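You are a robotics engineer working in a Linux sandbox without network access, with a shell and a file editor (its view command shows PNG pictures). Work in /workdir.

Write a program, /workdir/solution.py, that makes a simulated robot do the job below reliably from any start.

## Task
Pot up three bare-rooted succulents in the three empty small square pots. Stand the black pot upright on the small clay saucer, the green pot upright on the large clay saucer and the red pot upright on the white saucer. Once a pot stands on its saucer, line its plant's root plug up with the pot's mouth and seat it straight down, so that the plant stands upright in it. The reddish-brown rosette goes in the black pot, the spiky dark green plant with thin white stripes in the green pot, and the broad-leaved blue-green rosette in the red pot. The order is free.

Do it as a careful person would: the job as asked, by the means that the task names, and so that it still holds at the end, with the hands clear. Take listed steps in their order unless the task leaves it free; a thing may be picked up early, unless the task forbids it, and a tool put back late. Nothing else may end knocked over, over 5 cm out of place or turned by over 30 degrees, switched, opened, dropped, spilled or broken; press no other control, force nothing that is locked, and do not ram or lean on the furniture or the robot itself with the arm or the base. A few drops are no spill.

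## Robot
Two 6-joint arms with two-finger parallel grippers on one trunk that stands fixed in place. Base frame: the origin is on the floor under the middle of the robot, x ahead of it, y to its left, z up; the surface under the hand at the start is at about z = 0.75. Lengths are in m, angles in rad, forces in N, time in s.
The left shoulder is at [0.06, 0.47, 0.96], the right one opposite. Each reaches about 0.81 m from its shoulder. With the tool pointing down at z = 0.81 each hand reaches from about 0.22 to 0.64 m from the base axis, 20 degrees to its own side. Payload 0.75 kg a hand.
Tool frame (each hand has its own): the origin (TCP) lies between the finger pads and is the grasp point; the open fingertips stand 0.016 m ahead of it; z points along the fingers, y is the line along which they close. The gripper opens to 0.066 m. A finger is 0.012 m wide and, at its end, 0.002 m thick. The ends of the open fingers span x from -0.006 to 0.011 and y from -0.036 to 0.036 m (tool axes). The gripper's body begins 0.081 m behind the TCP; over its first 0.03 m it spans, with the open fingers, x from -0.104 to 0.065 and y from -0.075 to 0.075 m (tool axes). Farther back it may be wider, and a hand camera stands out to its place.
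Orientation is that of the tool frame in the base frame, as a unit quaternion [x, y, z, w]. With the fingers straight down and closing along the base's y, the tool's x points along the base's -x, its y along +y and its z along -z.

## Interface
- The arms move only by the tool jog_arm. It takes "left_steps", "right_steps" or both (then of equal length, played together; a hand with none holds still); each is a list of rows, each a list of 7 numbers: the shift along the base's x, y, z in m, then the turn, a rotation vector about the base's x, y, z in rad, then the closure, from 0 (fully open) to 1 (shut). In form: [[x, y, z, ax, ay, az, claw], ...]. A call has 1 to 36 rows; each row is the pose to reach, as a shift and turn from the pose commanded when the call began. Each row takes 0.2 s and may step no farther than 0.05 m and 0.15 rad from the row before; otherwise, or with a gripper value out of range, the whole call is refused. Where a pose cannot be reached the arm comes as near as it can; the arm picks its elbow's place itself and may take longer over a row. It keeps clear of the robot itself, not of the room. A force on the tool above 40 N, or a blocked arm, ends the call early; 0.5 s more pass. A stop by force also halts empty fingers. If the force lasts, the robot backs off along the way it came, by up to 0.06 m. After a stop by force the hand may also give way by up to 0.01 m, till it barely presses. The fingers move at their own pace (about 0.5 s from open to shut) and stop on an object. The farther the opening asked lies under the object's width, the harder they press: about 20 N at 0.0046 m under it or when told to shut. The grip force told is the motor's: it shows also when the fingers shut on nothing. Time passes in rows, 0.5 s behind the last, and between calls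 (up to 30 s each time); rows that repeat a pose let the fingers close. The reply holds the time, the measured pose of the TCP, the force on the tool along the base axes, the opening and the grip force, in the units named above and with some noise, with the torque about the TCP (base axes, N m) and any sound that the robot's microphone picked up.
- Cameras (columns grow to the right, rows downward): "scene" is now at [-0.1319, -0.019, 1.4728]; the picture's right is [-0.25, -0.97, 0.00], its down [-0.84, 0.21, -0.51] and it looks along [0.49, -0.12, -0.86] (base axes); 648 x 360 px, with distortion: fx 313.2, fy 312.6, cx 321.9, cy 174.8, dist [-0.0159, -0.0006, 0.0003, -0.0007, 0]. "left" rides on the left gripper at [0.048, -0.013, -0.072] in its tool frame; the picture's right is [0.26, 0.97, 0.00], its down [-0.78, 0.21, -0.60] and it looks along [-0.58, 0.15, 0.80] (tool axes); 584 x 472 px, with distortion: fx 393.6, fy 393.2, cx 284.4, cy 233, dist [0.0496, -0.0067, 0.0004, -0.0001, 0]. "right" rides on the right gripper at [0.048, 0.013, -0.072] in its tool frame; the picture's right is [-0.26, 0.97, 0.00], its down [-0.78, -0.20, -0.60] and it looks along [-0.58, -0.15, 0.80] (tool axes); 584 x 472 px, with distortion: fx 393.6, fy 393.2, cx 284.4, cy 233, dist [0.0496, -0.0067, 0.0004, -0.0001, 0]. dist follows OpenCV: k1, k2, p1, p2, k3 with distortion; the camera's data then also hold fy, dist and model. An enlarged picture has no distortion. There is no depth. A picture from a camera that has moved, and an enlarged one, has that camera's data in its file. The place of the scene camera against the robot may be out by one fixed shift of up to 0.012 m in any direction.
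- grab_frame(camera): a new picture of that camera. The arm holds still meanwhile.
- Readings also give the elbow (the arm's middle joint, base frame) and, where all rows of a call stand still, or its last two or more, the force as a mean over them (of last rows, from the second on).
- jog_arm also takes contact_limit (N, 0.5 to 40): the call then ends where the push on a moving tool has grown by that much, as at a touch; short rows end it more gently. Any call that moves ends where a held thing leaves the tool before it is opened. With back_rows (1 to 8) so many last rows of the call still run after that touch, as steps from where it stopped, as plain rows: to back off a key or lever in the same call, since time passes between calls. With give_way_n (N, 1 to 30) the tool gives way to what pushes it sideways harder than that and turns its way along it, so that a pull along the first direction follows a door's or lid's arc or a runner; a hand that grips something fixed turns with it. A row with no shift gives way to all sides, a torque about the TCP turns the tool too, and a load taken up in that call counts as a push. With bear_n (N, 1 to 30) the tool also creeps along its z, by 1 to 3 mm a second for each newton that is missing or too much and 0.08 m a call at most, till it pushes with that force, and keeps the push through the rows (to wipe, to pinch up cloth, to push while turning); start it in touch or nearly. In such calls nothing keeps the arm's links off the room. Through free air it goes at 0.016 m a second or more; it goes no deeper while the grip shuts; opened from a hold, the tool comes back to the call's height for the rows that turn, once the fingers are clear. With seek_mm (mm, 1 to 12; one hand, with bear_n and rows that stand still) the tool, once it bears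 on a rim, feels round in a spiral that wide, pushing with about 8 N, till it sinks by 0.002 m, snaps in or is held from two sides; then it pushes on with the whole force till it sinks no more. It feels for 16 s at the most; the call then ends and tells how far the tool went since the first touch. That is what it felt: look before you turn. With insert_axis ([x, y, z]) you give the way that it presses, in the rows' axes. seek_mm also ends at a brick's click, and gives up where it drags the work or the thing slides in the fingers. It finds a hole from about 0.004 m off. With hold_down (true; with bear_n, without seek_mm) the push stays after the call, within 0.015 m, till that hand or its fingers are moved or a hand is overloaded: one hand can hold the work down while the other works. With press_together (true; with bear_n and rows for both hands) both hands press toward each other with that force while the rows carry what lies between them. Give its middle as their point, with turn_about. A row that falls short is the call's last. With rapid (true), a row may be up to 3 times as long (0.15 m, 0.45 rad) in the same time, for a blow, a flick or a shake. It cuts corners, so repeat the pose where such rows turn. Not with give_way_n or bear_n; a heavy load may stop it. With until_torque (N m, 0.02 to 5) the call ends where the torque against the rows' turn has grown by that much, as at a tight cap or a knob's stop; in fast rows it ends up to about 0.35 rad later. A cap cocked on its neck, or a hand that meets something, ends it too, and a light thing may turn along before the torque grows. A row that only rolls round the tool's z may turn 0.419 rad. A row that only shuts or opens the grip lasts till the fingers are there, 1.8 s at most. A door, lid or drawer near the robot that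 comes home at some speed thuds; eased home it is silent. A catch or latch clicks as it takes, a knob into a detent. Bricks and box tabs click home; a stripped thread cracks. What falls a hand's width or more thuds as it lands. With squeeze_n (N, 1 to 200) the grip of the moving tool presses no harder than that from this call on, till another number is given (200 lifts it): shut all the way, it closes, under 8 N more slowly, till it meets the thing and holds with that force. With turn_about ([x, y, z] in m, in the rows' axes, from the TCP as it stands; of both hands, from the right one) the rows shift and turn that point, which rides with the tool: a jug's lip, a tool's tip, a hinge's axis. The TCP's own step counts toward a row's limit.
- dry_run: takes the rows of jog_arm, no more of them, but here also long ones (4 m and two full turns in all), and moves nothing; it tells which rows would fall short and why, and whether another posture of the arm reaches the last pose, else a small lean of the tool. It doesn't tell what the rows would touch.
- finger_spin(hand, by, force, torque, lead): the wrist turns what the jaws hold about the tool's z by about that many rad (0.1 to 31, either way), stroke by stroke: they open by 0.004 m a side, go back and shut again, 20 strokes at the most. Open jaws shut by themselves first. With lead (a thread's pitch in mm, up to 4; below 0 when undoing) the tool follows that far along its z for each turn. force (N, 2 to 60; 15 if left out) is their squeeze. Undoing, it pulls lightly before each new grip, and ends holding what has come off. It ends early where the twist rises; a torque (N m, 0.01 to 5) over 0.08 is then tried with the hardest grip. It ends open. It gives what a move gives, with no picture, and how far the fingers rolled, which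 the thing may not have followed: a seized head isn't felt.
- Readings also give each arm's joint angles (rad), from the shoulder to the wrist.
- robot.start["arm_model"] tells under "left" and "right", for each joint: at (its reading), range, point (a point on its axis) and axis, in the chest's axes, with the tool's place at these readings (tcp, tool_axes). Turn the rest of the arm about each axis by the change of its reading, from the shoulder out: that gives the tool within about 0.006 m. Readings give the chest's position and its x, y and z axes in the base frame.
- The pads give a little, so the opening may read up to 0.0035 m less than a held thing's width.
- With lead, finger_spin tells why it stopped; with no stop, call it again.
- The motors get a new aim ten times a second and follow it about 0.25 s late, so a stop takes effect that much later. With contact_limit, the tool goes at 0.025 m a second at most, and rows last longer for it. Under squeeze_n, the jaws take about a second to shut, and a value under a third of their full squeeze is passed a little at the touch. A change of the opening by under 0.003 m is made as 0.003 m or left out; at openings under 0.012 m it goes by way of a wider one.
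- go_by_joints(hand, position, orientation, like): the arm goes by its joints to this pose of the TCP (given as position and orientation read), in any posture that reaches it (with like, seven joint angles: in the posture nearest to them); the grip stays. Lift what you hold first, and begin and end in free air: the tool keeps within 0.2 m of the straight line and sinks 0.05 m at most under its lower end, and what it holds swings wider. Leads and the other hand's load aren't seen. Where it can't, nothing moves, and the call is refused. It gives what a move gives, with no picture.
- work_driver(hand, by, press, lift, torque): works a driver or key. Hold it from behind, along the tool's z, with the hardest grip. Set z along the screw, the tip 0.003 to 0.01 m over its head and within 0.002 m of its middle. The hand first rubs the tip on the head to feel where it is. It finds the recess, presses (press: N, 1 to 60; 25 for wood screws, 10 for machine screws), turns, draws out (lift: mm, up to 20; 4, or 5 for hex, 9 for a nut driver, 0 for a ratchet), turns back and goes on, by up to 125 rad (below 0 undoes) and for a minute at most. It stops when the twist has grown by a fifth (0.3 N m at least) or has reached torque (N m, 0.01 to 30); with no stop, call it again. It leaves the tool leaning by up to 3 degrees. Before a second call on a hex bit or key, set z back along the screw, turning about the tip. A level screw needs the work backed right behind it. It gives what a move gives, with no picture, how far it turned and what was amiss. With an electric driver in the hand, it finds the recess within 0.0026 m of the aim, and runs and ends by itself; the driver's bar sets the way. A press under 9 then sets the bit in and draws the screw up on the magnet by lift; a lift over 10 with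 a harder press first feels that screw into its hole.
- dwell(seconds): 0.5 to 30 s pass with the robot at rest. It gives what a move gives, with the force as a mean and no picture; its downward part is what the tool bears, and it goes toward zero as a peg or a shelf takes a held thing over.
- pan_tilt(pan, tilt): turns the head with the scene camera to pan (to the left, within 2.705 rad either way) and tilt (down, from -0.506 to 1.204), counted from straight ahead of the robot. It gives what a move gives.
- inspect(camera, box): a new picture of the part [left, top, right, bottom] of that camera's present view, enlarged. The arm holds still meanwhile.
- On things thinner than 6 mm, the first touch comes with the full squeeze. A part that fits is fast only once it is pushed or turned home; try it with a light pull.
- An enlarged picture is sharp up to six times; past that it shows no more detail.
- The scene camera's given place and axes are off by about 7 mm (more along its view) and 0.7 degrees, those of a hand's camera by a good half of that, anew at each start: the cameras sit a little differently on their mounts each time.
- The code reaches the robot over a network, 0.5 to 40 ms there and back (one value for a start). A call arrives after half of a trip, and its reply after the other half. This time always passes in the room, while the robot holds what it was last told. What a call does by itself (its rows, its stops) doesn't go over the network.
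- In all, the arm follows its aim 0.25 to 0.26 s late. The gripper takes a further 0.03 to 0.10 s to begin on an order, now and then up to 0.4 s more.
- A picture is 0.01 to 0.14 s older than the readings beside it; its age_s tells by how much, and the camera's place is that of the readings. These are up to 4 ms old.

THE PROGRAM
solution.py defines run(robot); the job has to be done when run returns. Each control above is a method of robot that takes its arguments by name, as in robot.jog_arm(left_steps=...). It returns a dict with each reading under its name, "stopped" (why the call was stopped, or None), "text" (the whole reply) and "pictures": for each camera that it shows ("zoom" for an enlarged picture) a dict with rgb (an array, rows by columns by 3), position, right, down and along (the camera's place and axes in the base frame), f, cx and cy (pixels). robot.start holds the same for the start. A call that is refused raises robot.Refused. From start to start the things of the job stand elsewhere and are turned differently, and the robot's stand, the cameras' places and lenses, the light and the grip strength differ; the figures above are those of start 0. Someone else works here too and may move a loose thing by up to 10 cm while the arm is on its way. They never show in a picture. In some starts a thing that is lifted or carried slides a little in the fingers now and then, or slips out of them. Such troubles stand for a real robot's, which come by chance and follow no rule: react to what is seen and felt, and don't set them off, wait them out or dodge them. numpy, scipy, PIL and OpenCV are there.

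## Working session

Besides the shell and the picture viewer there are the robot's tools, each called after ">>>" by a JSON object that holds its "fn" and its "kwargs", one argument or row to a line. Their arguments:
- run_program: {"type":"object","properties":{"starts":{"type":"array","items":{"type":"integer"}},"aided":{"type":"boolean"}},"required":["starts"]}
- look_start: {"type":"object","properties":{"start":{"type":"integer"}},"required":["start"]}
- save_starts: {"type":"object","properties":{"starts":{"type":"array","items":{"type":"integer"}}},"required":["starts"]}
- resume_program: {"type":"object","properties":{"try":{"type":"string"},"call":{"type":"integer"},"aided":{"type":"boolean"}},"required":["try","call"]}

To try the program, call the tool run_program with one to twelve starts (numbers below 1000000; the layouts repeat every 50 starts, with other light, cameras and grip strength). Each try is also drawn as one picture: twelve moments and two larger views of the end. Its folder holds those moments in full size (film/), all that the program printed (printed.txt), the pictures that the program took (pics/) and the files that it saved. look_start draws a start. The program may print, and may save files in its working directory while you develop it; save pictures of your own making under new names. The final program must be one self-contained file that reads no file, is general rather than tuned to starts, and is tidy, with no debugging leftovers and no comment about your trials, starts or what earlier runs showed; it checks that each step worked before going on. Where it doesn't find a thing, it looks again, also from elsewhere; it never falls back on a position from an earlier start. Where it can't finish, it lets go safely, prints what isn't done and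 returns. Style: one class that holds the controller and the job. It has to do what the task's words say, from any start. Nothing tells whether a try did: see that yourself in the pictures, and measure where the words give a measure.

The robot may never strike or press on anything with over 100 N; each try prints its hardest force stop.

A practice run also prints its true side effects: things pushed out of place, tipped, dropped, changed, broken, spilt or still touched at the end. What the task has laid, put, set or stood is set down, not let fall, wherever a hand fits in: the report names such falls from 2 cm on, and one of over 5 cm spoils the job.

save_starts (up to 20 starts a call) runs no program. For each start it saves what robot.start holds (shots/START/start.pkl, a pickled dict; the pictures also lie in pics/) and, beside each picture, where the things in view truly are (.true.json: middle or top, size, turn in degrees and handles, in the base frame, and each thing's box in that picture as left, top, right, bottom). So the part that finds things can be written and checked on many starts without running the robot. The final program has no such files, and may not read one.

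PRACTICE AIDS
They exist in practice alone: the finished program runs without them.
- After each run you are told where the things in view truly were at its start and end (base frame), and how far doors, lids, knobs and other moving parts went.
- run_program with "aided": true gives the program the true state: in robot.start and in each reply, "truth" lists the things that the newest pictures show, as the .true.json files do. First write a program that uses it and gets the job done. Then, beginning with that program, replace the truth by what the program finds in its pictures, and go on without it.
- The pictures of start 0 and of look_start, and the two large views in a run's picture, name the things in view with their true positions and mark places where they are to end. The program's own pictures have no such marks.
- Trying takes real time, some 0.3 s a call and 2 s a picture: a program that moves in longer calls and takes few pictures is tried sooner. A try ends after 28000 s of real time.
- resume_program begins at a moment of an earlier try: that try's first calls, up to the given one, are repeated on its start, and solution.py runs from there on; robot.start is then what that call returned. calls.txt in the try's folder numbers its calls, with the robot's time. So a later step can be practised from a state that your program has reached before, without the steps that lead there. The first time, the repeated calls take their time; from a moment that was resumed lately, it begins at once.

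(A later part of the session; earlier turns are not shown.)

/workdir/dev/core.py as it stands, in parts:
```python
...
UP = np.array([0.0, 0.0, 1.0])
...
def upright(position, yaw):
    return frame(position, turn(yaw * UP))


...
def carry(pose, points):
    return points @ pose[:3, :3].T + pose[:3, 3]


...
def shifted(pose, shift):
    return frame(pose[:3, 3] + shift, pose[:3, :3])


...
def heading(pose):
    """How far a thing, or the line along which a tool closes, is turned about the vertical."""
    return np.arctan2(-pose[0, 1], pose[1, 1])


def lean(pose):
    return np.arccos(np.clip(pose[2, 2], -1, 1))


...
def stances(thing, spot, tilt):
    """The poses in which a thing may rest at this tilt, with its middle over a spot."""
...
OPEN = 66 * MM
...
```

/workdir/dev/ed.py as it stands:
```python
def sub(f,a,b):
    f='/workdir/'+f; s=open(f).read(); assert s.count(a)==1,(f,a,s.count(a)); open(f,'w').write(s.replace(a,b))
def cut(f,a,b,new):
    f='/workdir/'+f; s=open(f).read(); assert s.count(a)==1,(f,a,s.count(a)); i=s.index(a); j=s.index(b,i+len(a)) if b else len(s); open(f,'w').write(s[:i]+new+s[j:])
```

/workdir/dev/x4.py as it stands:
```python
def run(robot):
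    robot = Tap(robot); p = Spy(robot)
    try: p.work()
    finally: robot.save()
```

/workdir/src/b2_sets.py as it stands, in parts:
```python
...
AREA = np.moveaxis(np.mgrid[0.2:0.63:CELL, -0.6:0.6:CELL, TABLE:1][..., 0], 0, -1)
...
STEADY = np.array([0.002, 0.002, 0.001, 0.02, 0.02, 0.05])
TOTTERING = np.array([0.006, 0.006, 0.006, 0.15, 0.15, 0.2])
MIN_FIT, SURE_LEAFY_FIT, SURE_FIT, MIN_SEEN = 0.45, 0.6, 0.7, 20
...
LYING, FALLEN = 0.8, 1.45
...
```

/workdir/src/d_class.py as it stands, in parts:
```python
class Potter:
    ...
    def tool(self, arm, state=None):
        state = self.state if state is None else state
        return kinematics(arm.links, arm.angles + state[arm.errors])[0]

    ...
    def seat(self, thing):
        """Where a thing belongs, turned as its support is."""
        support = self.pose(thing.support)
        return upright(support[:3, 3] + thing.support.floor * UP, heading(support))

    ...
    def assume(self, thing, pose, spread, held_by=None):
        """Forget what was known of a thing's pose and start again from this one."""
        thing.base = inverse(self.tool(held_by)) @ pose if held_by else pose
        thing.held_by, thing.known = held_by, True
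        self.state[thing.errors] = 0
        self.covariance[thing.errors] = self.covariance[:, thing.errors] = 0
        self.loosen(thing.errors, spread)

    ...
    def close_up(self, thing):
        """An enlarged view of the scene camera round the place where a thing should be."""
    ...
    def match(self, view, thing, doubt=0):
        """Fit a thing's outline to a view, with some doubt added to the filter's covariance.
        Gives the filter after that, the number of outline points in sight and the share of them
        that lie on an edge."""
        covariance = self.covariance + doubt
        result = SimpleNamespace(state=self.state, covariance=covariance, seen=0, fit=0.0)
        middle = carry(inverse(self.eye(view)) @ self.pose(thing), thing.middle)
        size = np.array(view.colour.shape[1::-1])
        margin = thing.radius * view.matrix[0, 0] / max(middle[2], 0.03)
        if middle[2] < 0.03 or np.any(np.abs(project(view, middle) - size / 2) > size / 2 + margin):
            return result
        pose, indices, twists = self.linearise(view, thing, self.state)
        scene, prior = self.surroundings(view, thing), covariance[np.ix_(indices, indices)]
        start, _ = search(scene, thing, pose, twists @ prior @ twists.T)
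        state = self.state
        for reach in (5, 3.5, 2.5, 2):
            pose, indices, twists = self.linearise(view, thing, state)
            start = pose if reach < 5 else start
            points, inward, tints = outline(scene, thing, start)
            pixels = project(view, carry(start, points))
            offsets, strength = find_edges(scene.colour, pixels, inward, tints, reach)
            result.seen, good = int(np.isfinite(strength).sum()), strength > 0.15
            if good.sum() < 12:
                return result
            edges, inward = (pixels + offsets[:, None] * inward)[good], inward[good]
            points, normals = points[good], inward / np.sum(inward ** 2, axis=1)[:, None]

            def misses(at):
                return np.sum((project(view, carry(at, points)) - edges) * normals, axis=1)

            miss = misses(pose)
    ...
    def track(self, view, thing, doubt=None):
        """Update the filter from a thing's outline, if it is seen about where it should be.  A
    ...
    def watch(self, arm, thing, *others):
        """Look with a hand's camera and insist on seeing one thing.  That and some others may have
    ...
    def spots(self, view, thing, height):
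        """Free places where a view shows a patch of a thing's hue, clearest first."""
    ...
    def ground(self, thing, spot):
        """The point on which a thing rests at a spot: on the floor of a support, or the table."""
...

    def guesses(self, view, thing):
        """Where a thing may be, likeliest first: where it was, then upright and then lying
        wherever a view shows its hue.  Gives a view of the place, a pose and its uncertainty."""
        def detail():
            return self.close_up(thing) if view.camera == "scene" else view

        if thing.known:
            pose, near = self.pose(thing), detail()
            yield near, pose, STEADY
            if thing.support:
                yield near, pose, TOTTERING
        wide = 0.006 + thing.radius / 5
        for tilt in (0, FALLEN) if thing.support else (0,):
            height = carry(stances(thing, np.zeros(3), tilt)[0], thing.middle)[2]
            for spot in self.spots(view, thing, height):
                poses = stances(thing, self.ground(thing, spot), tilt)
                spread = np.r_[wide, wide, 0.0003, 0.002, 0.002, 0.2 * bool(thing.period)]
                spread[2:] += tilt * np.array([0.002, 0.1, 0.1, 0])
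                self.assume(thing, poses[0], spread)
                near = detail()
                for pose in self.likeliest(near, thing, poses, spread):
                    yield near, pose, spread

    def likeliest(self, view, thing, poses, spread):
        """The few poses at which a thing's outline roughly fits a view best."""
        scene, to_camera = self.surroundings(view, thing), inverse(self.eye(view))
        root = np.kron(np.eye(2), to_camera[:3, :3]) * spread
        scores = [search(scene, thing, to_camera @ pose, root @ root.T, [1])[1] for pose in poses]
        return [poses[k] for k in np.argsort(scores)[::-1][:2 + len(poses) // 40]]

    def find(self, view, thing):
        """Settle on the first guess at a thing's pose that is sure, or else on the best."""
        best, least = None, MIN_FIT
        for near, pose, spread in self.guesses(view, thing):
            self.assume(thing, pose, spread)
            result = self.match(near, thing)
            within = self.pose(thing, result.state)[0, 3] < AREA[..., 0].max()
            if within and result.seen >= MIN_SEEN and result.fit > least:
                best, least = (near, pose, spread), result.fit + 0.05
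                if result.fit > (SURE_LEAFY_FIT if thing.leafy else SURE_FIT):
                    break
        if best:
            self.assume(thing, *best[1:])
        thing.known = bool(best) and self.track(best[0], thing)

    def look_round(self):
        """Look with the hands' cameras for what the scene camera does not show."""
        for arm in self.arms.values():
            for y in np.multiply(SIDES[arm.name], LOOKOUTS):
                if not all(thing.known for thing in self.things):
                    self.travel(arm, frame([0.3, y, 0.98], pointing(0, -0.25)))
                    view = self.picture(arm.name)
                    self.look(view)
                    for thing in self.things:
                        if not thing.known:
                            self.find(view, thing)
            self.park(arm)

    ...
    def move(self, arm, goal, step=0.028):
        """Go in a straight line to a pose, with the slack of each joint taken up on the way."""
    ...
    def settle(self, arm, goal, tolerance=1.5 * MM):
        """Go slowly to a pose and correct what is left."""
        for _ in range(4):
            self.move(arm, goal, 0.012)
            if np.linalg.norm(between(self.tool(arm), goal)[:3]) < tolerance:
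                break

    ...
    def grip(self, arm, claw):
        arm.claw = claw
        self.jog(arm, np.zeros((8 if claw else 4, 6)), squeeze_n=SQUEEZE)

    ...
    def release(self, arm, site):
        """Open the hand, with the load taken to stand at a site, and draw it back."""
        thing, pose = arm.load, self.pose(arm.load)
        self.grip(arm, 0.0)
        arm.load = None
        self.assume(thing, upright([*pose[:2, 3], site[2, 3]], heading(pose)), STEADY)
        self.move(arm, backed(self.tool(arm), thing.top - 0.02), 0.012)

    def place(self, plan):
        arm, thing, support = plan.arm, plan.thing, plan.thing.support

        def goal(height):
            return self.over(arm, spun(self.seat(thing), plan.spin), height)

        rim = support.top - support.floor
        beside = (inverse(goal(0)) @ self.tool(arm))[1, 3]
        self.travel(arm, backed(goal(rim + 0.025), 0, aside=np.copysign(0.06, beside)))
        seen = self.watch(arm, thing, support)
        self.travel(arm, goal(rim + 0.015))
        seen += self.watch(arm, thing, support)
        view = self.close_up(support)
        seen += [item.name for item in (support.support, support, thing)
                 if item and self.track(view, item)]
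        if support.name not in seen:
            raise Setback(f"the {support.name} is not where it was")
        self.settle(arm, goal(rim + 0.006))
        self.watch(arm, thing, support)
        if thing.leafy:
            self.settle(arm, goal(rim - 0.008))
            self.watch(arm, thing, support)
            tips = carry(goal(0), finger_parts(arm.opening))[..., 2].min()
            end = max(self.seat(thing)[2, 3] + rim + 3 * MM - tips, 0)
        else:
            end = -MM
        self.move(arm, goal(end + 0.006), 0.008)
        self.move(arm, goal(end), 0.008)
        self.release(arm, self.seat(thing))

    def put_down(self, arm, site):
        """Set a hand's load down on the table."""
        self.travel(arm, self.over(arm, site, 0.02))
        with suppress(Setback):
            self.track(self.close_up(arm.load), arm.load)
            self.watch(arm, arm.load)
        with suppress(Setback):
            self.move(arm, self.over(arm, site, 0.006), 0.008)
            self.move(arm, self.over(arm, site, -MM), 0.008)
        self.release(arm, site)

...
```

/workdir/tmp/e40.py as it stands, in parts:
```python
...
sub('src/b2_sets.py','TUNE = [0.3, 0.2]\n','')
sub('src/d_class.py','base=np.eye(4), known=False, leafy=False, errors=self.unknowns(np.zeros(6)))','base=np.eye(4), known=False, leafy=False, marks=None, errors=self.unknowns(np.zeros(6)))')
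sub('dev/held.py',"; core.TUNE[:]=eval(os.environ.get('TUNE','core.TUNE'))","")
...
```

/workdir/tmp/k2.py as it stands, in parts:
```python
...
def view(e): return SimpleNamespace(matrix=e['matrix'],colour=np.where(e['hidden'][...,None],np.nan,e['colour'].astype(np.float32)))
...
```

```bash
cd /workdir && export OMP_NUM_THREADS=1 && cat > tmp/e41.py <<'E'
import sys; sys.path.insert(0,'dev')
from ed import *
f='src/d_class.py'
sub(f,'''        view = self.close_up(support)
        seen += [item.name for item in (support.support, support, thing)
                 if item and self.track(view, item)]
''','''        view = self.close_up(support)
        seen += [item.name for item in (support.support, support, thing)
                 if item and not item.leafy and self.track(view, item)]
''')
sub(f,'''        self.settle(arm, goal(rim + 0.006))
        self.watch(arm, thing, support)
        if thing.leafy:
            self.settle(arm, goal(rim - 0.008))
            self.watch(arm, thing, support)
''','''        self.settle(arm, goal(rim + 0.006))
        self.watch(arm, thing)
        if thing.leafy:
            self.settle(arm, goal(rim - 0.008))
            self.watch(arm, thing)
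''')
sub(f,'''            self.track(self.close_up(arm.load), arm.load)
''','')
cut(f,'    def guesses(self','    def likeliest','''    def guesses(self, view, thing):
        """Where a thing may be, likeliest first: where it was, on its seat, then upright and then
        lying wherever a view shows its hue.  Gives a view of the place, a pose, its uncertainty,
        and whether the place is a new one."""
        def detail():
            return self.close_up(thing) if view.camera == "scene" else view

        seats = []
        if thing.known:
            pose, near = self.pose(thing), detail()
            yield near, pose, STEADY, False
            if thing.support:
                yield near, pose, TOTTERING, False
                seats = [self.seat(thing)[:3, 3]] * thing.support.known
        wide = 0.006 + thing.radius / 5
        for tilt in (0, FALLEN) if thing.support else (0,):
            height = carry(stances(thing, np.zeros(3), tilt)[0], thing.middle)[2]
            for spot in seats * (tilt == 0) + self.spots(view, thing, height):
                poses = stances(thing, self.ground(thing, spot), tilt)
                spread = np.r_[wide, wide, 0.0003, 0.002, 0.002, 0.2 * bool(thing.period)]
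                spread[2:] += tilt * np.array([0.002, 0.1, 0.1, 0])
                self.assume(thing, poses[0], spread)
                near = detail()
                for pose in self.likeliest(near, thing, poses, spread):
                    yield near, pose, spread, True

''')
cut(f,'    def find(self','    def look_round','''    def find(self, view, thing):
        """Settle on the first guess at a thing's pose that is sure, or else on the best.  At a new
        place half of its outline must be in sight, and fit clearly better if it is to lie there."""
        best, least = None, MIN_FIT
        for near, pose, spread, new in self.guesses(view, thing):
            self.assume(thing, pose, spread)
            result = self.match(near, thing)
            score = result.fit - 0.08 * (new and lean(pose) > LYING)
            within = self.pose(thing, result.state)[0, 3] < AREA[..., 0].max()
            if within and result.seen >= max(MIN_SEEN, new * result.points / 2) and score > least:
                best, least = (near, pose, spread), score + 0.05
                if result.fit > (SURE_LEAFY_FIT if thing.leafy else SURE_FIT):
                    break
        if best:
            self.assume(thing, *best[1:])
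        thing.known = bool(best) and self.track(best[0], thing)

''')
sub(f,'''        Gives the filter after that, the number of outline points in sight and the share of them
        that lie on an edge."""''','''        Gives the filter after that, the number of outline points, how many of them are seen, and
        the share of those that lie on an edge."""''')
sub(f,'covariance=covariance, seen=0, fit=0.0)','covariance=covariance, points=0, seen=0, fit=0)')
sub(f,'''            result.seen, good = int(np.isfinite(strength).sum()), strength > 0.15
''','''            result.points, result.seen = len(points), int(np.isfinite(strength).sum())
            good = strength > 0.15
''')
sub(f,'''        self.grip(arm, 0.0)
        arm.load = None
        self.assume(thing, upright([*pose[:2, 3], site[2, 3]], heading(pose)), STEADY)
''','''        self.grip(arm, 0.0)
        if arm.opening < OPEN - 0.006:
            self.grip(arm, 1.0)
            self.move(arm, shifted(self.tool(arm), 0.005 * UP), 0.008)
            self.grip(arm, 0.0)
        arm.load = None
        self.assume(thing, upright([*pose[:2, 3], site[2, 3]], heading(pose)), STEADY)
''')
sub(f,'''        """Open the hand, with the load taken to stand at a site, and draw it back."""''','''        """Open the hand, with the load taken to stand at a site, and draw it back.  Fingertips that
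        catch in a pot's mouth are lifted out of it first."""''')
E
python3 tmp/e41.py && python3 dev/mk.py dev/x4.py
```

```text
(no output)
```

>>> {"fn": "run_program", "kwargs": {
  "starts": [101,104,105,108,112,117,118,119,122,127,128,129],
  "aided": true
}}

```text
start 101: the program crashed; ended at 27 s after 31 calls; force stops 0; side effects: none; picture: runs/030_start101/film.png
truly, at the start (base frame, m): red houseleek nursery pot middle [0.435, 0.073, 0.779], turned 113.0 degrees; pot saucer top [0.491, 0.184, 0.758], turned -14.0 degrees; zebra haworthia nursery pot middle [0.347, -0.112, 0.779], turned -100.0 degrees; clay saucer top [0.51, -0.05, 0.758], turned -90.0 degrees; blue echeveria nursery pot middle [0.417, -0.448, 0.779], turned -150.0 degrees; saucer top [0.521, -0.243, 0.754], turned 94.0 degrees; red houseleek middle [0.5, 0.337, 0.793], turned 133.0 degrees; pot spare top [0.435, 0.073, 0.753], turned 113.0 degrees; zebra haworthia middle [0.352, 0.04, 0.803], turned -104.0 degrees; pot spare top [0.347, -0.112, 0.753], turned -100.0 degrees; blue echeveria middle [0.354, -0.256, 0.797], turned 18.0 degrees; pot red top [0.417, -0.448, 0.753], turned -150.0 degrees; plant saucer middle [0.491, 0.184, 0.76], turned -14.0 degrees; white saucer middle [0.521, -0.243, 0.761], turned 94.0 degrees; clay saucer middle [0.51, -0.05, 0.764], turned -90.0 degrees; metal scoop middle [0.645, 0.25, 0.771], turned 82.0 degrees
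truly, at the end (base frame, m): red houseleek nursery pot middle [0.435, 0.073, 0.779], turned 113.0 degrees; pot saucer top [0.491, 0.184, 0.758], turned -14.0 degrees; zebra haworthia nursery pot middle [0.347, -0.112, 0.779], turned -100.0 degrees; clay saucer top [0.51, -0.05, 0.758], turned -90.0 degrees; blue echeveria nursery pot middle [0.417, -0.448, 0.779], turned -150.0 degrees; saucer top [0.521, -0.243, 0.754], turned 94.0 degrees; red houseleek middle [0.5, 0.337, 0.793], turned 133.0 degrees; pot spare top [0.435, 0.073, 0.753], turned 113.0 degrees; zebra haworthia middle [0.352, 0.04, 0.803], turned -104.0 degrees; pot spare top [0.347, -0.112, 0.753], turned -100.0 degrees; blue echeveria middle [0.354, -0.256, 0.797], turned 18.0 degrees; pot red top [0.417, -0.448, 0.753], turned -150.0 degrees; white saucer middle [0.521, -0.243, 0.761], turned 94.0 degrees; coral cactus middle [0.778, -0.489, 0.772], turned 33.0 degrees; plant saucer middle [0.491, 0.184, 0.76], turned -14.0 degrees; watering jug middle [0.685, 0.535, 0.822], turned 110.0 degrees

scipy.spatial._qhull.QhullError: QH6154 Qhull precision error: Initial simplex is flat (facet 1 is coplanar with the interior point)

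While executing:  | qhull i Qt
Options selected for Qhull 2020.2.r 2020/08/31:
  run-id 839784159  incidence  Qtriangulate  _pre-merge  _zero-centrum
  _max-width 0.057  Error-roundoff 2.1e-16  _one-merge 1.4e-15
  _near-inside 7.2e-15  Visible-distance 4.1e-16  U-max-coplanar 4.1e-16
  Width-outside 8.3e-16  _wide-facet 2.5e-15  _maxoutside 1.7e-15

The input to qhull appears to be less than 3 dimensional, or a
computation has overflowed.

Qhull could not construct a clearly convex simplex from points:
- p12(v4): -0.0066 -0.006  0.16
- p6(v3): 0.026 -0.047  0.13
- p2(v2):  0.04 -0.015  0.16
- p10(v1): -0.017 -0.036  0.14

The center point is coplanar with a facet, or a vertex is coplanar
with a neighboring facet.  The maximum round off error for
computing distances is 2.1e-16.  The center point, facets and distances
to the center point are as follows:

center point  0.01069 -0.02594   0.1467

facet p6 p2 p10 distance= -1.4e-17
facet p12 p2 p10 distance= -2.8e-17
facet p12 p6 p10 distance= 2.8e-17
facet p12 p6 p2 distance=    0

These points either have a maximum or minimum x-coordinate, or
they maximize the determinant for k coordinates.  Trial points
are first selected from points that maximize a coordinate.

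The min and max coordinates for each dimension are:
  0:  -0.01666   0.04019  difference= 0.05685
  1:  -0.04749  -2.225e-308  difference= 0.04749
  2:    0.1298     0.165  difference= 0.03519

If the input should be full dimensional, you have several options that
may determine an initial simplex:
  - use 'QJ'  to joggle the input and make it full dimensional
  - use 'QbB' to scale the points to the unit cube
  - use 'QR0' to randomly rotate the input for different maximum points
  - use 'Qs'  to search all points for the initial simplex
  - use 'En'  to specify a maximum roundoff error less than 2.1e-16.
  - trace execution with 'T3' to see the determinant for each point.

If the input is lower dimensional:
  - use 'QJ' to joggle the input and make it full dimensional
  - use 'Qbk:0Bk:0' to delete coordinate k from the input.  You should
    pick the coordinate with the least range.  The hull will have the
    correct topology.
  - determine the flat containing the points, rotate the points
    into a coordinate plane, and delete the other coordinates.
  - add one or more points to make the input full dimensional.

start 104: the program crashed; ended at 30 s after 33 calls; force stops 0; side effects: none; picture: runs/030_start104/film.png
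truly, at the start (base frame, m): red houseleek nursery pot middle [0.283, 0.076, 0.779], turned 20.0 degrees; pot saucer top [0.412, 0.138, 0.758], turned -85.0 degrees; zebra haworthia nursery pot middle [0.272, -0.105, 0.779], turned -81.0 degrees; clay saucer top [0.433, -0.07, 0.758], turned 115.0 degrees; blue echeveria nursery pot middle [0.353, -0.452, 0.779], turned -70.0 degrees; saucer top [0.395, -0.288, 0.754], turned -91.0 degrees; red houseleek middle [0.288, 0.31, 0.793], turned 74.0 degrees; pot spare top [0.283, 0.076, 0.753], turned 20.0 degrees; zebra haworthia middle [0.268, -0.018, 0.803], turned -94.0 degrees; blue echeveria middle [0.251, -0.207, 0.797], turned 175.0 degrees; pot red top [0.353, -0.452, 0.753], turned -70.0 degrees; plant saucer middle [0.412, 0.138, 0.76], turned -85.0 degrees; clay saucer middle [0.433, -0.07, 0.764], turned 115.0 degrees; white saucer middle [0.395, -0.288, 0.761], turned -91.0 degrees; metal scoop middle [0.545, 0.2, 0.771], turned 82.0 degrees; potting mix tub middle [0.625, -0.015, 0.785], turned -90.0 degrees
truly, at the end (base frame, m): red houseleek nursery pot middle [0.283, 0.076, 0.779], turned 20.0 degrees; pot saucer top [0.412, 0.138, 0.758], turned -85.0 degrees; zebra haworthia nursery pot middle [0.272, -0.105, 0.779], turned -81.0 degrees; clay saucer top [0.433, -0.07, 0.758], turned 115.0 degrees; blue echeveria nursery pot middle [0.353, -0.452, 0.779], turned -70.0 degrees; saucer top [0.395, -0.288, 0.754], turned -91.0 degrees; red houseleek middle [0.288, 0.31, 0.793], turned 74.0 degrees; zebra haworthia middle [0.268, -0.018, 0.803], turned -94.0 degrees; blue echeveria middle [0.251, -0.207, 0.797], turned 175.0 degrees; pot red top [0.353, -0.452, 0.753], turned -70.0 degrees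; plant saucer middle [0.412, 0.138, 0.76], turned -85.0 degrees; clay saucer middle [0.433, -0.07, 0.764], turned 115.0 degrees; metal scoop middle [0.545, 0.2, 0.771], turned 82.0 degrees; white saucer middle [0.395, -0.288, 0.761], turned -91.0 degrees; spoon middle [0.622, 0.2, 0.759], turned -84.0 degrees; potting mix tub middle [0.625, -0.015, 0.785], turned -90.0 degrees
truly, parts that move: plant mister trigger turns from 0 (shut) to 20 (open) degrees: -0 at the start, -0 to -0 on the way, -0 at the end
it__
scipy.spatial._qhull.QhullError: QH6154 Qhull precision error: Initial simplex is flat (facet 1 is coplanar with the interior point)

While executing:  | qhull i Qt
Options selected for Qhull 2020.2.r 2020/08/31:
  run-id 839918615  incidence  Qtriangulate  _pre-merge  _zero-centrum
  _max-width 0.058  Error-roundoff 2.1e-16  _one-merge 1.5e-15
  _near-inside 7.4e-15  Visible-distance 4.3e-16  U-max-coplanar 4.3e-16
  Width-outside 8.5e-16  _wide-facet 2.6e-15  _maxoutside 1.7e-15

The input to qhull appears to be less than 3 dimensional, or a
computation has overflowed.

Qhull could not construct a clearly convex simplex from points:
- p15(v4): -0.0014 0.0035  0.17
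- p5(v3): -0.032 -0.039  0.14
- p1(v2):  0.01 -0.026  0.15
- p9(v1): -0.048 -0.0068  0.16

The center point is coplanar with a facet, or a vertex is coplanar
with a neighboring facet.  The maximum round off error for
computing distances is 2.1e-16.  The center point, facets and distances
to the center point are as follows:

center point -0.01761 -0.01718   0.1539

facet p5 p1 p9 distance= -1.4e-17
facet p15 p1 p9 distance= -4.2e-17
facet p15 p5 p9 distance= 5.6e-17
facet p15 p5 p1 distance= 4.2e-17

These points either have a maximum or minimum x-coordinate, or
they maximize the determinant for k coordinates.  Trial points
are first selected from points that maximize a coordinate.

The min and max coordinates for each dimension are:
  0:  -0.04773   0.01027  difference= 0.058
  1:  -0.03935  0.006521  difference= 0.04587
  2:    0.1368    0.1723  difference= 0.03554

If the input should be full dimensional, you have several options that
may determine an initial simplex:
  - use 'QJ'  to joggle the input and make it full dimensional
  - use 'QbB' to scale the points to the unit cube
  - use 'QR0' to randomly rotate the input for different maximum points
  - use 'Qs'  to search all points for the initial simplex
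  - use 'En'  to specify a maximum roundoff error less than 2.1e-16.
  - trace execution with 'T3' to see the determinant for each point.

If the input is lower dimensional:
  - use 'QJ' to joggle the input and make it full dimensional
  - use 'Qbk:0Bk:0' to delete coordinate k from the input.  You should
    pick the coordinate with the least range.  The hull will have the
    correct topology.
  - determine the flat containing the points, rotate the points
    into a coordinate plane, and delete the other coordinates.
  - add one or more points to make the input full dimensional.

start 105: the program crashed; ended at 30 s after 36 calls; force stops 0; side effects: none; picture: runs/030_start105/film.png
truly, at the start (base frame, m): red houseleek nursery pot middle [0.248, 0.324, 0.779], turned 62.0 degrees; pot saucer top [0.401, 0.34, 0.758], turned 113.0 degrees; zebra haworthia nursery pot middle [0.273, -0.031, 0.779], turned 88.0 degrees; clay saucer top [0.45, 0.05, 0.758], turned -12.0 degrees; blue echeveria nursery pot middle [0.342, -0.373, 0.779], turned -7.0 degrees; saucer top [0.444, -0.19, 0.754], turned -14.0 degrees; red houseleek middle [0.265, 0.421, 0.793], turned 163.0 degrees; pot spare top [0.248, 0.324, 0.753], turned 62.0 degrees; zebra haworthia middle [0.294, 0.106, 0.803], turned -62.0 degrees; blue echeveria middle [0.272, -0.14, 0.797], turned 6.0 degrees; pot red top [0.342, -0.373, 0.753], turned -7.0 degrees; white saucer middle [0.444, -0.19, 0.761], turned -14.0 degrees; clay saucer middle [0.45, 0.05, 0.764], turned -12.0 degrees; plant saucer middle [0.401, 0.34, 0.76], turned 113.0 degrees; metal scoop middle [0.545, 0.3, 0.771], turned 82.0 degrees; green echeveria middle [0.655, -0.181, 0.801], turned -89.0 degrees
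truly, at the end (base frame, m): red houseleek nursery pot middle [0.248, 0.324, 0.779], turned 62.0 degrees; pot saucer top [0.401, 0.34, 0.758], turned 113.0 degrees; zebra haworthia nursery pot middle [0.273, -0.031, 0.779], turned 88.0 degrees; clay saucer top [0.45, 0.05, 0.758], turned -12.0 degrees; blue echeveria nursery pot middle [0.342, -0.373, 0.779], turned -7.0 degrees; saucer top [0.444, -0.19, 0.754], turned -14.0 degrees; red houseleek middle [0.265, 0.421, 0.793], turned 163.0 degrees; pot spare top [0.248, 0.324, 0.753], turned 62.0 degrees; zebra haworthia middle [0.294, 0.106, 0.803], turned -62.0 degrees; pot spare top [0.273, -0.031, 0.753], turned 88.0 degrees; blue echeveria middle [0.272, -0.14, 0.797], turned 6.0 degrees; pot red top [0.342, -0.373, 0.753], turned -7.0 degrees; white saucer middle [0.444, -0.19, 0.761], turned -14.0 degrees; plant saucer middle [0.401, 0.34, 0.76], turned 113.0 degrees; watering jug middle [0.585, 0.585, 0.822], turned 110.0 degrees; metal scoop middle [0.545, 0.3, 0.771], turned 82.0 degrees
truly, parts that move: plant mister trigger turns from 0 (shut) to 20 (open) degrees: -0 at the start, -0 to -0 on the way, -0 at the end
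ull.__init__
scipy.spatial._qhull.QhullError: QH6154 Qhull precision error: Initial simplex is flat (facet 1 is coplanar with the interior point)

While executing:  | qhull i Qt
Options selected for Qhull 2020.2.r 2020/08/31:
  run-id 840792579  incidence  Qtriangulate  _pre-merge  _zero-centrum
  _max-width 0.055  Error-roundoff 2.1e-16  _one-merge 1.4e-15
  _near-inside 7.2e-15  Visible-distance 4.1e-16  U-max-coplanar 4.1e-16
  Width-outside 8.3e-16  _wide-facet 2.5e-15  _maxoutside 1.7e-15

The input to qhull appears to be less than 3 dimensional, or a
computation has overflowed.

Qhull could not construct a clearly convex simplex from points:
- p6(v4): 0.012 -0.051  0.13
- p7(v3): 0.0085 -0.051  0.13
- p3(v2): 0.023 -0.021  0.16
- p11(v1): -0.032 -0.042  0.14

The center point is coplanar with a facet, or a vertex is coplanar
with a neighboring facet.  The maximum round off error for
computing distances is 2.1e-16.  The center point, facets and distances
to the center point are as follows:

center point 0.002731  -0.0413   0.1401

facet p7 p3 p11 distance=    0
facet p6 p3 p11 distance=    0
facet p6 p7 p11 distance= 1.1e-16
facet p6 p7 p3 distance= 5.6e-17

These points either have a maximum or minimum x-coordinate, or
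they maximize the determinant for k coordinates.  Trial points
are first selected from points that maximize a coordinate.

The min and max coordinates for each dimension are:
  0:  -0.03204   0.02279  difference= 0.05483
  1:   -0.0514  -2.225e-308  difference= 0.0514
  2:    0.1307     0.168  difference= 0.0373

If the input should be full dimensional, you have several options that
may determine an initial simplex:
  - use 'QJ'  to joggle the input and make it full dimensional
  - use 'QbB' to scale the points to the unit cube
  - use 'QR0' to randomly rotate the input for different maximum points
  - use 'Qs'  to search all points for the initial simplex
  - use 'En'  to specify a maximum roundoff error less than 2.1e-16.
  - trace execution with 'T3' to see the determinant for each point.

If the input is lower dimensional:
  - use 'QJ' to joggle the input and make it full dimensional
  - use 'Qbk:0Bk:0' to delete coordinate k from the input.  You should
    pick the coordinate with the least range.  The hull will have the
    correct topology.
  - determine the flat containing the points, rotate the points
    into a coordinate plane, and delete the other coordinates.
  - add one or more points to make the input full dimensional.

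start 108: the program crashed; ended at 25 s after 18 calls; force stops 0; side effects: none; picture: runs/030_start108/film.png
truly, at the start (base frame, m): red houseleek nursery pot middle [0.353, 0.151, 0.779], turned -101.0 degrees; pot saucer top [0.49, 0.248, 0.758], turned -87.0 degrees; zebra haworthia nursery pot middle [0.375, -0.089, 0.779], turned 133.0 degrees; clay saucer top [0.538, -0.012, 0.758], turned -16.0 degrees; blue echeveria nursery pot middle [0.379, -0.39, 0.779], turned -82.0 degrees; saucer top [0.561, -0.305, 0.754], turned -118.0 degrees; red houseleek middle [0.354, 0.306, 0.793], turned -145.0 degrees; pot spare top [0.353, 0.151, 0.753], turned -101.0 degrees; zebra haworthia middle [0.375, 0.05, 0.803], turned 30.0 degrees; pot spare top [0.375, -0.089, 0.753], turned 133.0 degrees; blue echeveria middle [0.353, -0.211, 0.797], turned -43.0 degrees; pot red top [0.379, -0.39, 0.753], turned -82.0 degrees; white saucer middle [0.561, -0.305, 0.761], turned -118.0 degrees; clay saucer middle [0.538, -0.012, 0.764], turned -16.0 degrees; plant saucer middle [0.49, 0.248, 0.76], turned -87.0 degrees; metal scoop middle [0.645, 0.25, 0.771], turned 82.0 degrees
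truly, at the end (base frame, m): red houseleek nursery pot middle [0.353, 0.151, 0.779], turned -101.0 degrees; pot saucer top [0.49, 0.248, 0.758], turned -87.0 degrees; zebra haworthia nursery pot middle [0.375, -0.089, 0.779], turned 133.0 degrees; clay saucer top [0.538, -0.012, 0.758], turned -16.0 degrees; blue echeveria nursery pot middle [0.379, -0.39, 0.779], turned -82.0 degrees; saucer top [0.561, -0.305, 0.754], turned -118.0 degrees; red houseleek middle [0.354, 0.306, 0.793], turned -145.0 degrees; pot spare top [0.353, 0.151, 0.753], turned -101.0 degrees; zebra haworthia middle [0.375, 0.05, 0.803], turned 30.0 degrees; blue echeveria middle [0.353, -0.211, 0.797], turned -43.0 degrees; pot red top [0.379, -0.39, 0.753], turned -82.0 degrees; plant saucer middle [0.49, 0.248, 0.76], turned -87.0 degrees; clay saucer middle [0.538, -0.012, 0.764], turned -16.0 degrees; metal scoop middle [0.645, 0.25, 0.771], turned 82.0 degrees; spoon middle [0.722, 0.25, 0.759], turned -84.0 degrees; white saucer middle [0.561, -0.305, 0.761], turned -118.0 degrees
_init__
scipy.spatial._qhull.QhullError: QH6154 Qhull precision error: Initial simplex is flat (facet 1 is coplanar with the interior point)

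While executing:  | qhull i Qt
Options selected for Qhull 2020.2.r 2020/08/31:
  run-id 840389211  incidence  Qtriangulate  _pre-merge  _zero-centrum
  _max-width 0.055  Error-roundoff 2.1e-16  _one-merge 1.5e-15
  _near-inside 7.4e-15  Visible-distance 4.2e-16  U-max-coplanar 4.2e-16
  Width-outside 8.5e-16  _wide-facet 2.5e-15  _maxoutside 1.7e-15

The input to qhull appears to be less than 3 dimensional, or a
computation has overflowed.

Qhull could not construct a clearly convex simplex from points:
- p7(v4): -0.031 -0.033  0.15
- p4(v3): -0.024 -0.037  0.15
- p0(v2): 0.016 -0.025  0.16
- p8(v1): -0.038 -0.0033  0.17

The center point is coplanar with a facet, or a vertex is coplanar
with a neighboring facet.  The maximum round off error for
computing distances is 2.1e-16.  The center point, facets and distances
to the center point are as follows:

center point -0.01943 -0.02461   0.1579

facet p4 p0 p8 distance= 2.8e-17
facet p7 p0 p8 distance= 2.8e-17
facet p7 p4 p8 distance= -2.8e-17
facet p7 p4 p0 distance= -5.6e-17

These points either have a maximum or minimum x-coordinate, or
they maximize the determinant for k coordinates.  Trial points
are first selected from points that maximize a coordinate.

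The min and max coordinates for each dimension are:
  0:  -0.03837   0.01634  difference= 0.05471
  1:  -0.03683   0.00813  difference= 0.04496
  2:    0.1494    0.1806  difference= 0.03118

If the input should be full dimensional, you have several options that
may determine an initial simplex:
  - use 'QJ'  to joggle the input and make it full dimensional
  - use 'QbB' to scale the points to the unit cube
  - use 'QR0' to randomly rotate the input for different maximum points
  - use 'Qs'  to search all points for the initial simplex
  - use 'En'  to specify a maximum roundoff error less than 2.1e-16.
  - trace execution with 'T3' to see the determinant for each point.

If the input is lower dimensional:
  - use 'QJ' to joggle the input and make it full dimensional
  - use 'Qbk:0Bk:0' to delete coordinate k from the input.  You should
    pick the coordinate with the least range.  The hull will have the
    correct topology.
  - determine the flat containing the points, rotate the points
    into a coordinate plane, and delete the other coordinates.
  - add one or more points to make the input full dimensional.

start 112: the program crashed; ended at 30 s after 29 calls; force stops 0; side effects: none; picture: runs/030_start112/film.png
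truly, at the start (base frame, m): red houseleek nursery pot middle [0.383, 0.156, 0.779], turned 178.0 degrees; pot saucer top [0.489, 0.199, 0.758], turned 176.0 degrees; zebra haworthia nursery pot middle [0.374, -0.018, 0.779], turned 115.0 degrees; clay saucer top [0.551, 0.04, 0.758], turned 173.0 degrees; blue echeveria nursery pot middle [0.359, -0.289, 0.779], turned -72.0 degrees; saucer top [0.532, -0.149, 0.754], turned 179.0 degrees; red houseleek middle [0.448, 0.418, 0.793], turned -174.0 degrees; pot spare top [0.383, 0.156, 0.753], turned 178.0 degrees; zebra haworthia middle [0.372, 0.081, 0.803], turned 4.0 degrees; pot spare top [0.374, -0.018, 0.753], turned 115.0 degrees; blue echeveria middle [0.36, -0.131, 0.797], turned 174.0 degrees; pot red top [0.359, -0.289, 0.753], turned -72.0 degrees; plant saucer middle [0.489, 0.199, 0.76], turned 176.0 degrees; white saucer middle [0.532, -0.149, 0.761], turned 179.0 degrees; clay saucer middle [0.551, 0.04, 0.764], turned 173.0 degrees
truly, at the end (base frame, m): red houseleek nursery pot middle [0.383, 0.156, 0.779], turned 178.0 degrees; pot saucer top [0.489, 0.199, 0.758], turned 176.0 degrees; zebra haworthia nursery pot middle [0.374, -0.018, 0.779], turned 115.0 degrees; clay saucer top [0.551, 0.04, 0.758], turned 173.0 degrees; blue echeveria nursery pot middle [0.359, -0.289, 0.779], turned -72.0 degrees; saucer top [0.532, -0.149, 0.754], turned 179.0 degrees; red houseleek middle [0.448, 0.418, 0.793], turned -174.0 degrees; pot spare top [0.383, 0.156, 0.753], turned 178.0 degrees; zebra haworthia middle [0.372, 0.081, 0.803], turned 4.0 degrees; pot spare top [0.374, -0.018, 0.753], turned 115.0 degrees; blue echeveria middle [0.36, -0.131, 0.797], turned 174.0 degrees; pot red top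 [0.359, -0.289, 0.753], turned -72.0 degrees; plant saucer middle [0.489, 0.199, 0.76], turned 176.0 degrees; clay saucer middle [0.551, 0.04, 0.764], turned 173.0 degrees; metal scoop middle [0.645, 0.3, 0.771], turned 82.0 degrees; spoon middle [0.722, 0.3, 0.759], turned -84.0 degrees
init__
scipy.spatial._qhull.QhullError: QH6154 Qhull precision error: Initial simplex is flat (facet 1 is coplanar with the interior point)

While executing:  | qhull i Qt
Options selected for Qhull 2020.2.r 2020/08/31:
  run-id 839784159  incidence  Qtriangulate  _pre-merge  _zero-centrum
  _max-width 0.058  Error-roundoff 2.2e-16  _one-merge 1.6e-15
  _near-inside 7.8e-15  Visible-distance 4.5e-16  U-max-coplanar 4.5e-16
  Width-outside 8.9e-16  _wide-facet 2.7e-15  _maxoutside 1.8e-15

The input to qhull appears to be less than 3 dimensional, or a
computation has overflowed.

Qhull could not construct a clearly convex simplex from points:
- p0(v4): -0.0027 -0.018  0.15
- p5(v3): -0.044 -0.034  0.14
- p1(v2): -0.0025 -0.02  0.15
- p9(v1): -0.061 -0.002  0.17

The center point is coplanar with a facet, or a vertex is coplanar
with a neighboring facet.  The maximum round off error for
computing distances is 2.2e-16.  The center point, facets and distances
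to the center point are as follows:

center point -0.02756  -0.0185   0.1543

facet p5 p1 p9 distance= 1.4e-17
facet p0 p1 p9 distance= -2.8e-17
facet p0 p5 p9 distance=    0
facet p0 p5 p1 distance= -1.1e-16

These points either have a maximum or minimum x-coordinate, or
they maximize the determinant for k coordinates.  Trial points
are first selected from points that maximize a coordinate.

The min and max coordinates for each dimension are:
  0:  -0.06068  -2.225e-308  difference= 0.06068
  1:  -0.03353   0.01113  difference= 0.04466
  2:     0.142    0.1792  difference= 0.03724

If the input should be full dimensional, you have several options that
may determine an initial simplex:
  - use 'QJ'  to joggle the input and make it full dimensional
  - use 'QbB' to scale the points to the unit cube
  - use 'QR0' to randomly rotate the input for different maximum points
  - use 'Qs'  to search all points for the initial simplex
  - use 'En'  to specify a maximum roundoff error less than 2.2e-16.
  - trace execution with 'T3' to see the determinant for each point.

If the input is lower dimensional:
  - use 'QJ' to joggle the input and make it full dimensional
  - use 'Qbk:0Bk:0' to delete coordinate k from the input.  You should
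    pick the coordinate with the least range.  The hull will have the
    correct topology.
  - determine the flat containing the points, rotate the points
    into a coordinate plane, and delete the other coordinates.
  - add one or more points to make the input full dimensional.

start 117: the program crashed; ended at 23 s after 17 calls; force stops 0; side effects: none; picture: runs/030_start117/film.png
truly, at the start (base frame, m): red houseleek nursery pot middle [0.366, 0.202, 0.779], turned -160.0 degrees; pot saucer top [0.42, 0.305, 0.758], turned -9.0 degrees; zebra haworthia nursery pot middle [0.246, -0.043, 0.779], turned 13.0 degrees; clay saucer top [0.452, 0.062, 0.758], turned 90.0 degrees; blue echeveria nursery pot middle [0.259, -0.26, 0.779], turned -120.0 degrees; saucer top [0.435, -0.212, 0.754], turned -12.0 degrees; red houseleek middle [0.272, 0.305, 0.793], turned 25.0 degrees; pot spare top [0.366, 0.202, 0.753], turned -160.0 degrees; zebra haworthia middle [0.306, 0.058, 0.803], turned 52.0 degrees; blue echeveria middle [0.25, -0.151, 0.797], turned -65.0 degrees; pot red top [0.259, -0.26, 0.753], turned -120.0 degrees; white saucer middle [0.435, -0.212, 0.761], turned -12.0 degrees; clay saucer middle [0.452, 0.062, 0.764], turned 90.0 degrees; plant saucer middle [0.42, 0.305, 0.76], turned -9.0 degrees; green echeveria middle [0.655, -0.181, 0.801], turned -89.0 degrees; metal scoop middle [0.545, 0.3, 0.771], turned 82.0 degrees
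truly, at the end (base frame, m): red houseleek nursery pot middle [0.366, 0.202, 0.779], turned -160.0 degrees; pot saucer top [0.42, 0.305, 0.758], turned -9.0 degrees; zebra haworthia nursery pot middle [0.246, -0.043, 0.779], turned 13.0 degrees; clay saucer top [0.452, 0.062, 0.758], turned 90.0 degrees; blue echeveria nursery pot middle [0.259, -0.26, 0.779], turned -120.0 degrees; saucer top [0.435, -0.212, 0.754], turned -12.0 degrees; red houseleek middle [0.272, 0.305, 0.793], turned 25.0 degrees; pot spare top [0.366, 0.202, 0.753], turned -160.0 degrees; zebra haworthia middle [0.306, 0.058, 0.803], turned 52.0 degrees; blue echeveria middle [0.25, -0.151, 0.797], turned -65.0 degrees; pot red top [0.259, -0.26, 0.753], turned -120.0 degrees; plant saucer middle [0.42, 0.305, 0.76], turned -9.0 degrees; metal scoop middle [0.545, 0.3, 0.771], turned 82.0 degrees; clay saucer middle [0.452, 0.062, 0.764], turned 90.0 degrees; potting mix tub middle [0.625, 0.085, 0.785], turned -90.0 degrees; gravel cup middle [0.715, 0.23, 0.793], turned -90.0 degrees
truly, parts that move: plant mister trigger turns from 0 (shut) to 20 (open) degrees: -0 at the start, -0 to -0 on the way, -0 at the end
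nit__
scipy.spatial._qhull.QhullError: QH6154 Qhull precision error: Initial simplex is flat (facet 1 is coplanar with the interior point)

While executing:  | qhull i Qt
Options selected for Qhull 2020.2.r 2020/08/31:
  run-id 838439599  incidence  Qtriangulate  _pre-merge  _zero-centrum
  _max-width 0.054  Error-roundoff 2.1e-16  _one-merge 1.5e-15
  _near-inside 7.4e-15  Visible-distance 4.2e-16  U-max-coplanar 4.2e-16
  Width-outside 8.5e-16  _wide-facet 2.5e-15  _maxoutside 1.7e-15

The input to qhull appears to be less than 3 dimensional, or a
computation has overflowed.

Qhull could not construct a clearly convex simplex from points:
- p2(v4): 0.0012 -0.046  0.13
- p4(v3): -0.038 -0.052  0.13
- p0(v2): 0.0033 -0.042  0.13
- p8(v1): -0.051 -0.02  0.15

The center point is coplanar with a facet, or a vertex is coplanar
with a neighboring facet.  The maximum round off error for
computing distances is 2.1e-16.  The center point, facets and distances
to the center point are as follows:

center point -0.02103 -0.03997   0.1357

facet p4 p0 p8 distance= 1.4e-17
facet p2 p0 p8 distance= -4.2e-17
facet p2 p4 p8 distance= -1.4e-17
facet p2 p4 p0 distance= -1.4e-17

These points either have a maximum or minimum x-coordinate, or
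they maximize the determinant for k coordinates.  Trial points
are first selected from points that maximize a coordinate.

The min and max coordinates for each dimension are:
  0:  -0.05105  0.003267  difference= 0.05432
  1:   -0.0519  -2.225e-308  difference= 0.0519
  2:    0.1257    0.1599  difference= 0.03424

If the input should be full dimensional, you have several options that
may determine an initial simplex:
  - use 'QJ'  to joggle the input and make it full dimensional
  - use 'QbB' to scale the points to the unit cube
  - use 'QR0' to randomly rotate the input for different maximum points
  - use 'Qs'  to search all points for the initial simplex
  - use 'En'  to specify a maximum roundoff error less than 2.1e-16.
  - trace execution with 'T3' to see the determinant for each point.

If the input is lower dimensional:
  - use 'QJ' to joggle the input and make it full dimensional
  - use 'Qbk:0Bk:0' to delete coordinate k from the input.  You should
    pick the coordinate with the least range.  The hull will have the
    correct topology.
  - determine the flat containing the points, rotate the points
    into a coordinate plane, and delete the other coordinates.
  - add one or more points to make the input full dimensional.

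start 118: the program crashed; ended at 30 s after 32 calls; force stops 0; side effects: none; picture: runs/030_start118/film.png
truly, at the start (base frame, m): red houseleek nursery pot middle [0.284, 0.122, 0.779], turned 84.0 degrees; pot saucer top [0.4, 0.251, 0.758], turned 108.0 degrees; zebra haworthia nursery pot middle [0.276, -0.188, 0.779], turned -101.0 degrees; clay saucer top [0.437, -0.02, 0.758], turned -178.0 degrees; blue echeveria nursery pot middle [0.326, -0.419, 0.779], turned -3.0 degrees; saucer top [0.435, -0.22, 0.754], turned -178.0 degrees; red houseleek middle [0.254, 0.205, 0.793], turned 110.0 degrees; zebra haworthia middle [0.304, -0.006, 0.803], turned -156.0 degrees; pot spare top [0.276, -0.188, 0.753], turned -101.0 degrees; blue echeveria middle [0.283, -0.31, 0.797], turned 113.0 degrees; pot red top [0.326, -0.419, 0.753], turned -3.0 degrees; clay saucer middle [0.437, -0.02, 0.764], turned -178.0 degrees; white saucer middle [0.435, -0.22, 0.761], turned -178.0 degrees; plant saucer middle [0.4, 0.251, 0.76], turned 108.0 degrees; metal scoop middle [0.545, 0.25, 0.771], turned 82.0 degrees; potting mix tub middle [0.625, 0.035, 0.785], turned -90.0 degrees
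truly, at the end (base frame, m): red houseleek nursery pot middle [0.284, 0.122, 0.779], turned 84.0 degrees; zebra haworthia nursery pot middle [0.276, -0.188, 0.779], turned -101.0 degrees; clay saucer top [0.437, -0.02, 0.758], turned -178.0 degrees; blue echeveria nursery pot middle [0.326, -0.419, 0.779], turned -3.0 degrees; saucer top [0.435, -0.22, 0.754], turned -178.0 degrees; red houseleek middle [0.254, 0.205, 0.793], turned 110.0 degrees; pot spare top [0.284, 0.122, 0.753], turned 84.0 degrees; zebra haworthia middle [0.304, -0.006, 0.803], turned -156.0 degrees; pot spare top [0.276, -0.188, 0.753], turned -101.0 degrees; blue echeveria middle [0.283, -0.31, 0.797], turned 113.0 degrees; pot red top [0.326, -0.419, 0.753], turned -3.0 degrees; plant saucer middle [0.4, 0.251, 0.76], turned 108.0 degrees; clay saucer middle [0.437, -0.02, 0.764], turned -178.0 degrees; metal scoop middle [0.545, 0.25, 0.771], turned 82.0 degrees; spoon middle [0.622, 0.25, 0.759], turned -84.0 degrees; potting mix tub middle [0.625, 0.035, 0.785], turned -90.0 degrees
truly, parts that move: plant mister trigger turns from 0 (shut) to 20 (open) degrees: -0 at the start, -0 to -0 on the way, -0 at the end
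init__
scipy.spatial._qhull.QhullError: QH6154 Qhull precision error: Initial simplex is flat (facet 1 is coplanar with the interior point)

While executing:  | qhull i Qt
Options selected for Qhull 2020.2.r 2020/08/31:
  run-id 840725351  incidence  Qtriangulate  _pre-merge  _zero-centrum
  _max-width 0.058  Error-roundoff 2.2e-16  _one-merge 1.6e-15
  _near-inside 7.8e-15  Visible-distance 4.5e-16  U-max-coplanar 4.5e-16
  Width-outside 8.9e-16  _wide-facet 2.7e-15  _maxoutside 1.8e-15

The input to qhull appears to be less than 3 dimensional, or a
computation has overflowed.

Qhull could not construct a clearly convex simplex from points:
- p6(v4): -0.044 -0.032  0.15
- p5(v3): -0.042 -0.033  0.15
- p1(v2): 0.00023 -0.019  0.15
- p9(v1): -0.058 -0.0012  0.17

The center point is coplanar with a facet, or a vertex is coplanar
with a neighboring facet.  The maximum round off error for
computing distances is 2.2e-16.  The center point, facets and distances
to the center point are as follows:

center point -0.03584 -0.02146   0.1542

facet p5 p1 p9 distance= 1.4e-17
facet p6 p1 p9 distance= 1.4e-17
facet p6 p5 p9 distance= 1.4e-16
facet p6 p5 p1 distance= 1.2e-16

These points either have a maximum or minimum x-coordinate, or
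they maximize the determinant for k coordinates.  Trial points
are first selected from points that maximize a coordinate.

The min and max coordinates for each dimension are:
  0:  -0.05779  0.0002316  difference= 0.05803
  1:  -0.03319   0.01273  difference= 0.04592
  2:    0.1451    0.1807  difference= 0.03559

If the input should be full dimensional, you have several options that
may determine an initial simplex:
  - use 'QJ'  to joggle the input and make it full dimensional
  - use 'QbB' to scale the points to the unit cube
  - use 'QR0' to randomly rotate the input for different maximum points
  - use 'Qs'  to search all points for the initial simplex
  - use 'En'  to specify a maximum roundoff error less than 2.2e-16.
  - trace execution with 'T3' to see the determinant for each point.

If the input is lower dimensional:
  - use 'QJ' to joggle the input and make it full dimensional
  - use 'Qbk:0Bk:0' to delete coordinate k from the input.  You should
    pick the coordinate with the least range.  The hull will have the
    correct topology.
  - determine the flat containing the points, rotate the points
    into a coordinate plane, and delete the other coordinates.
  - add one or more points to make the input full dimensional.

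start 119: the program crashed; ended at 26 s after 27 calls; force stops 0; side effects: none; picture: runs/030_start119/film.png
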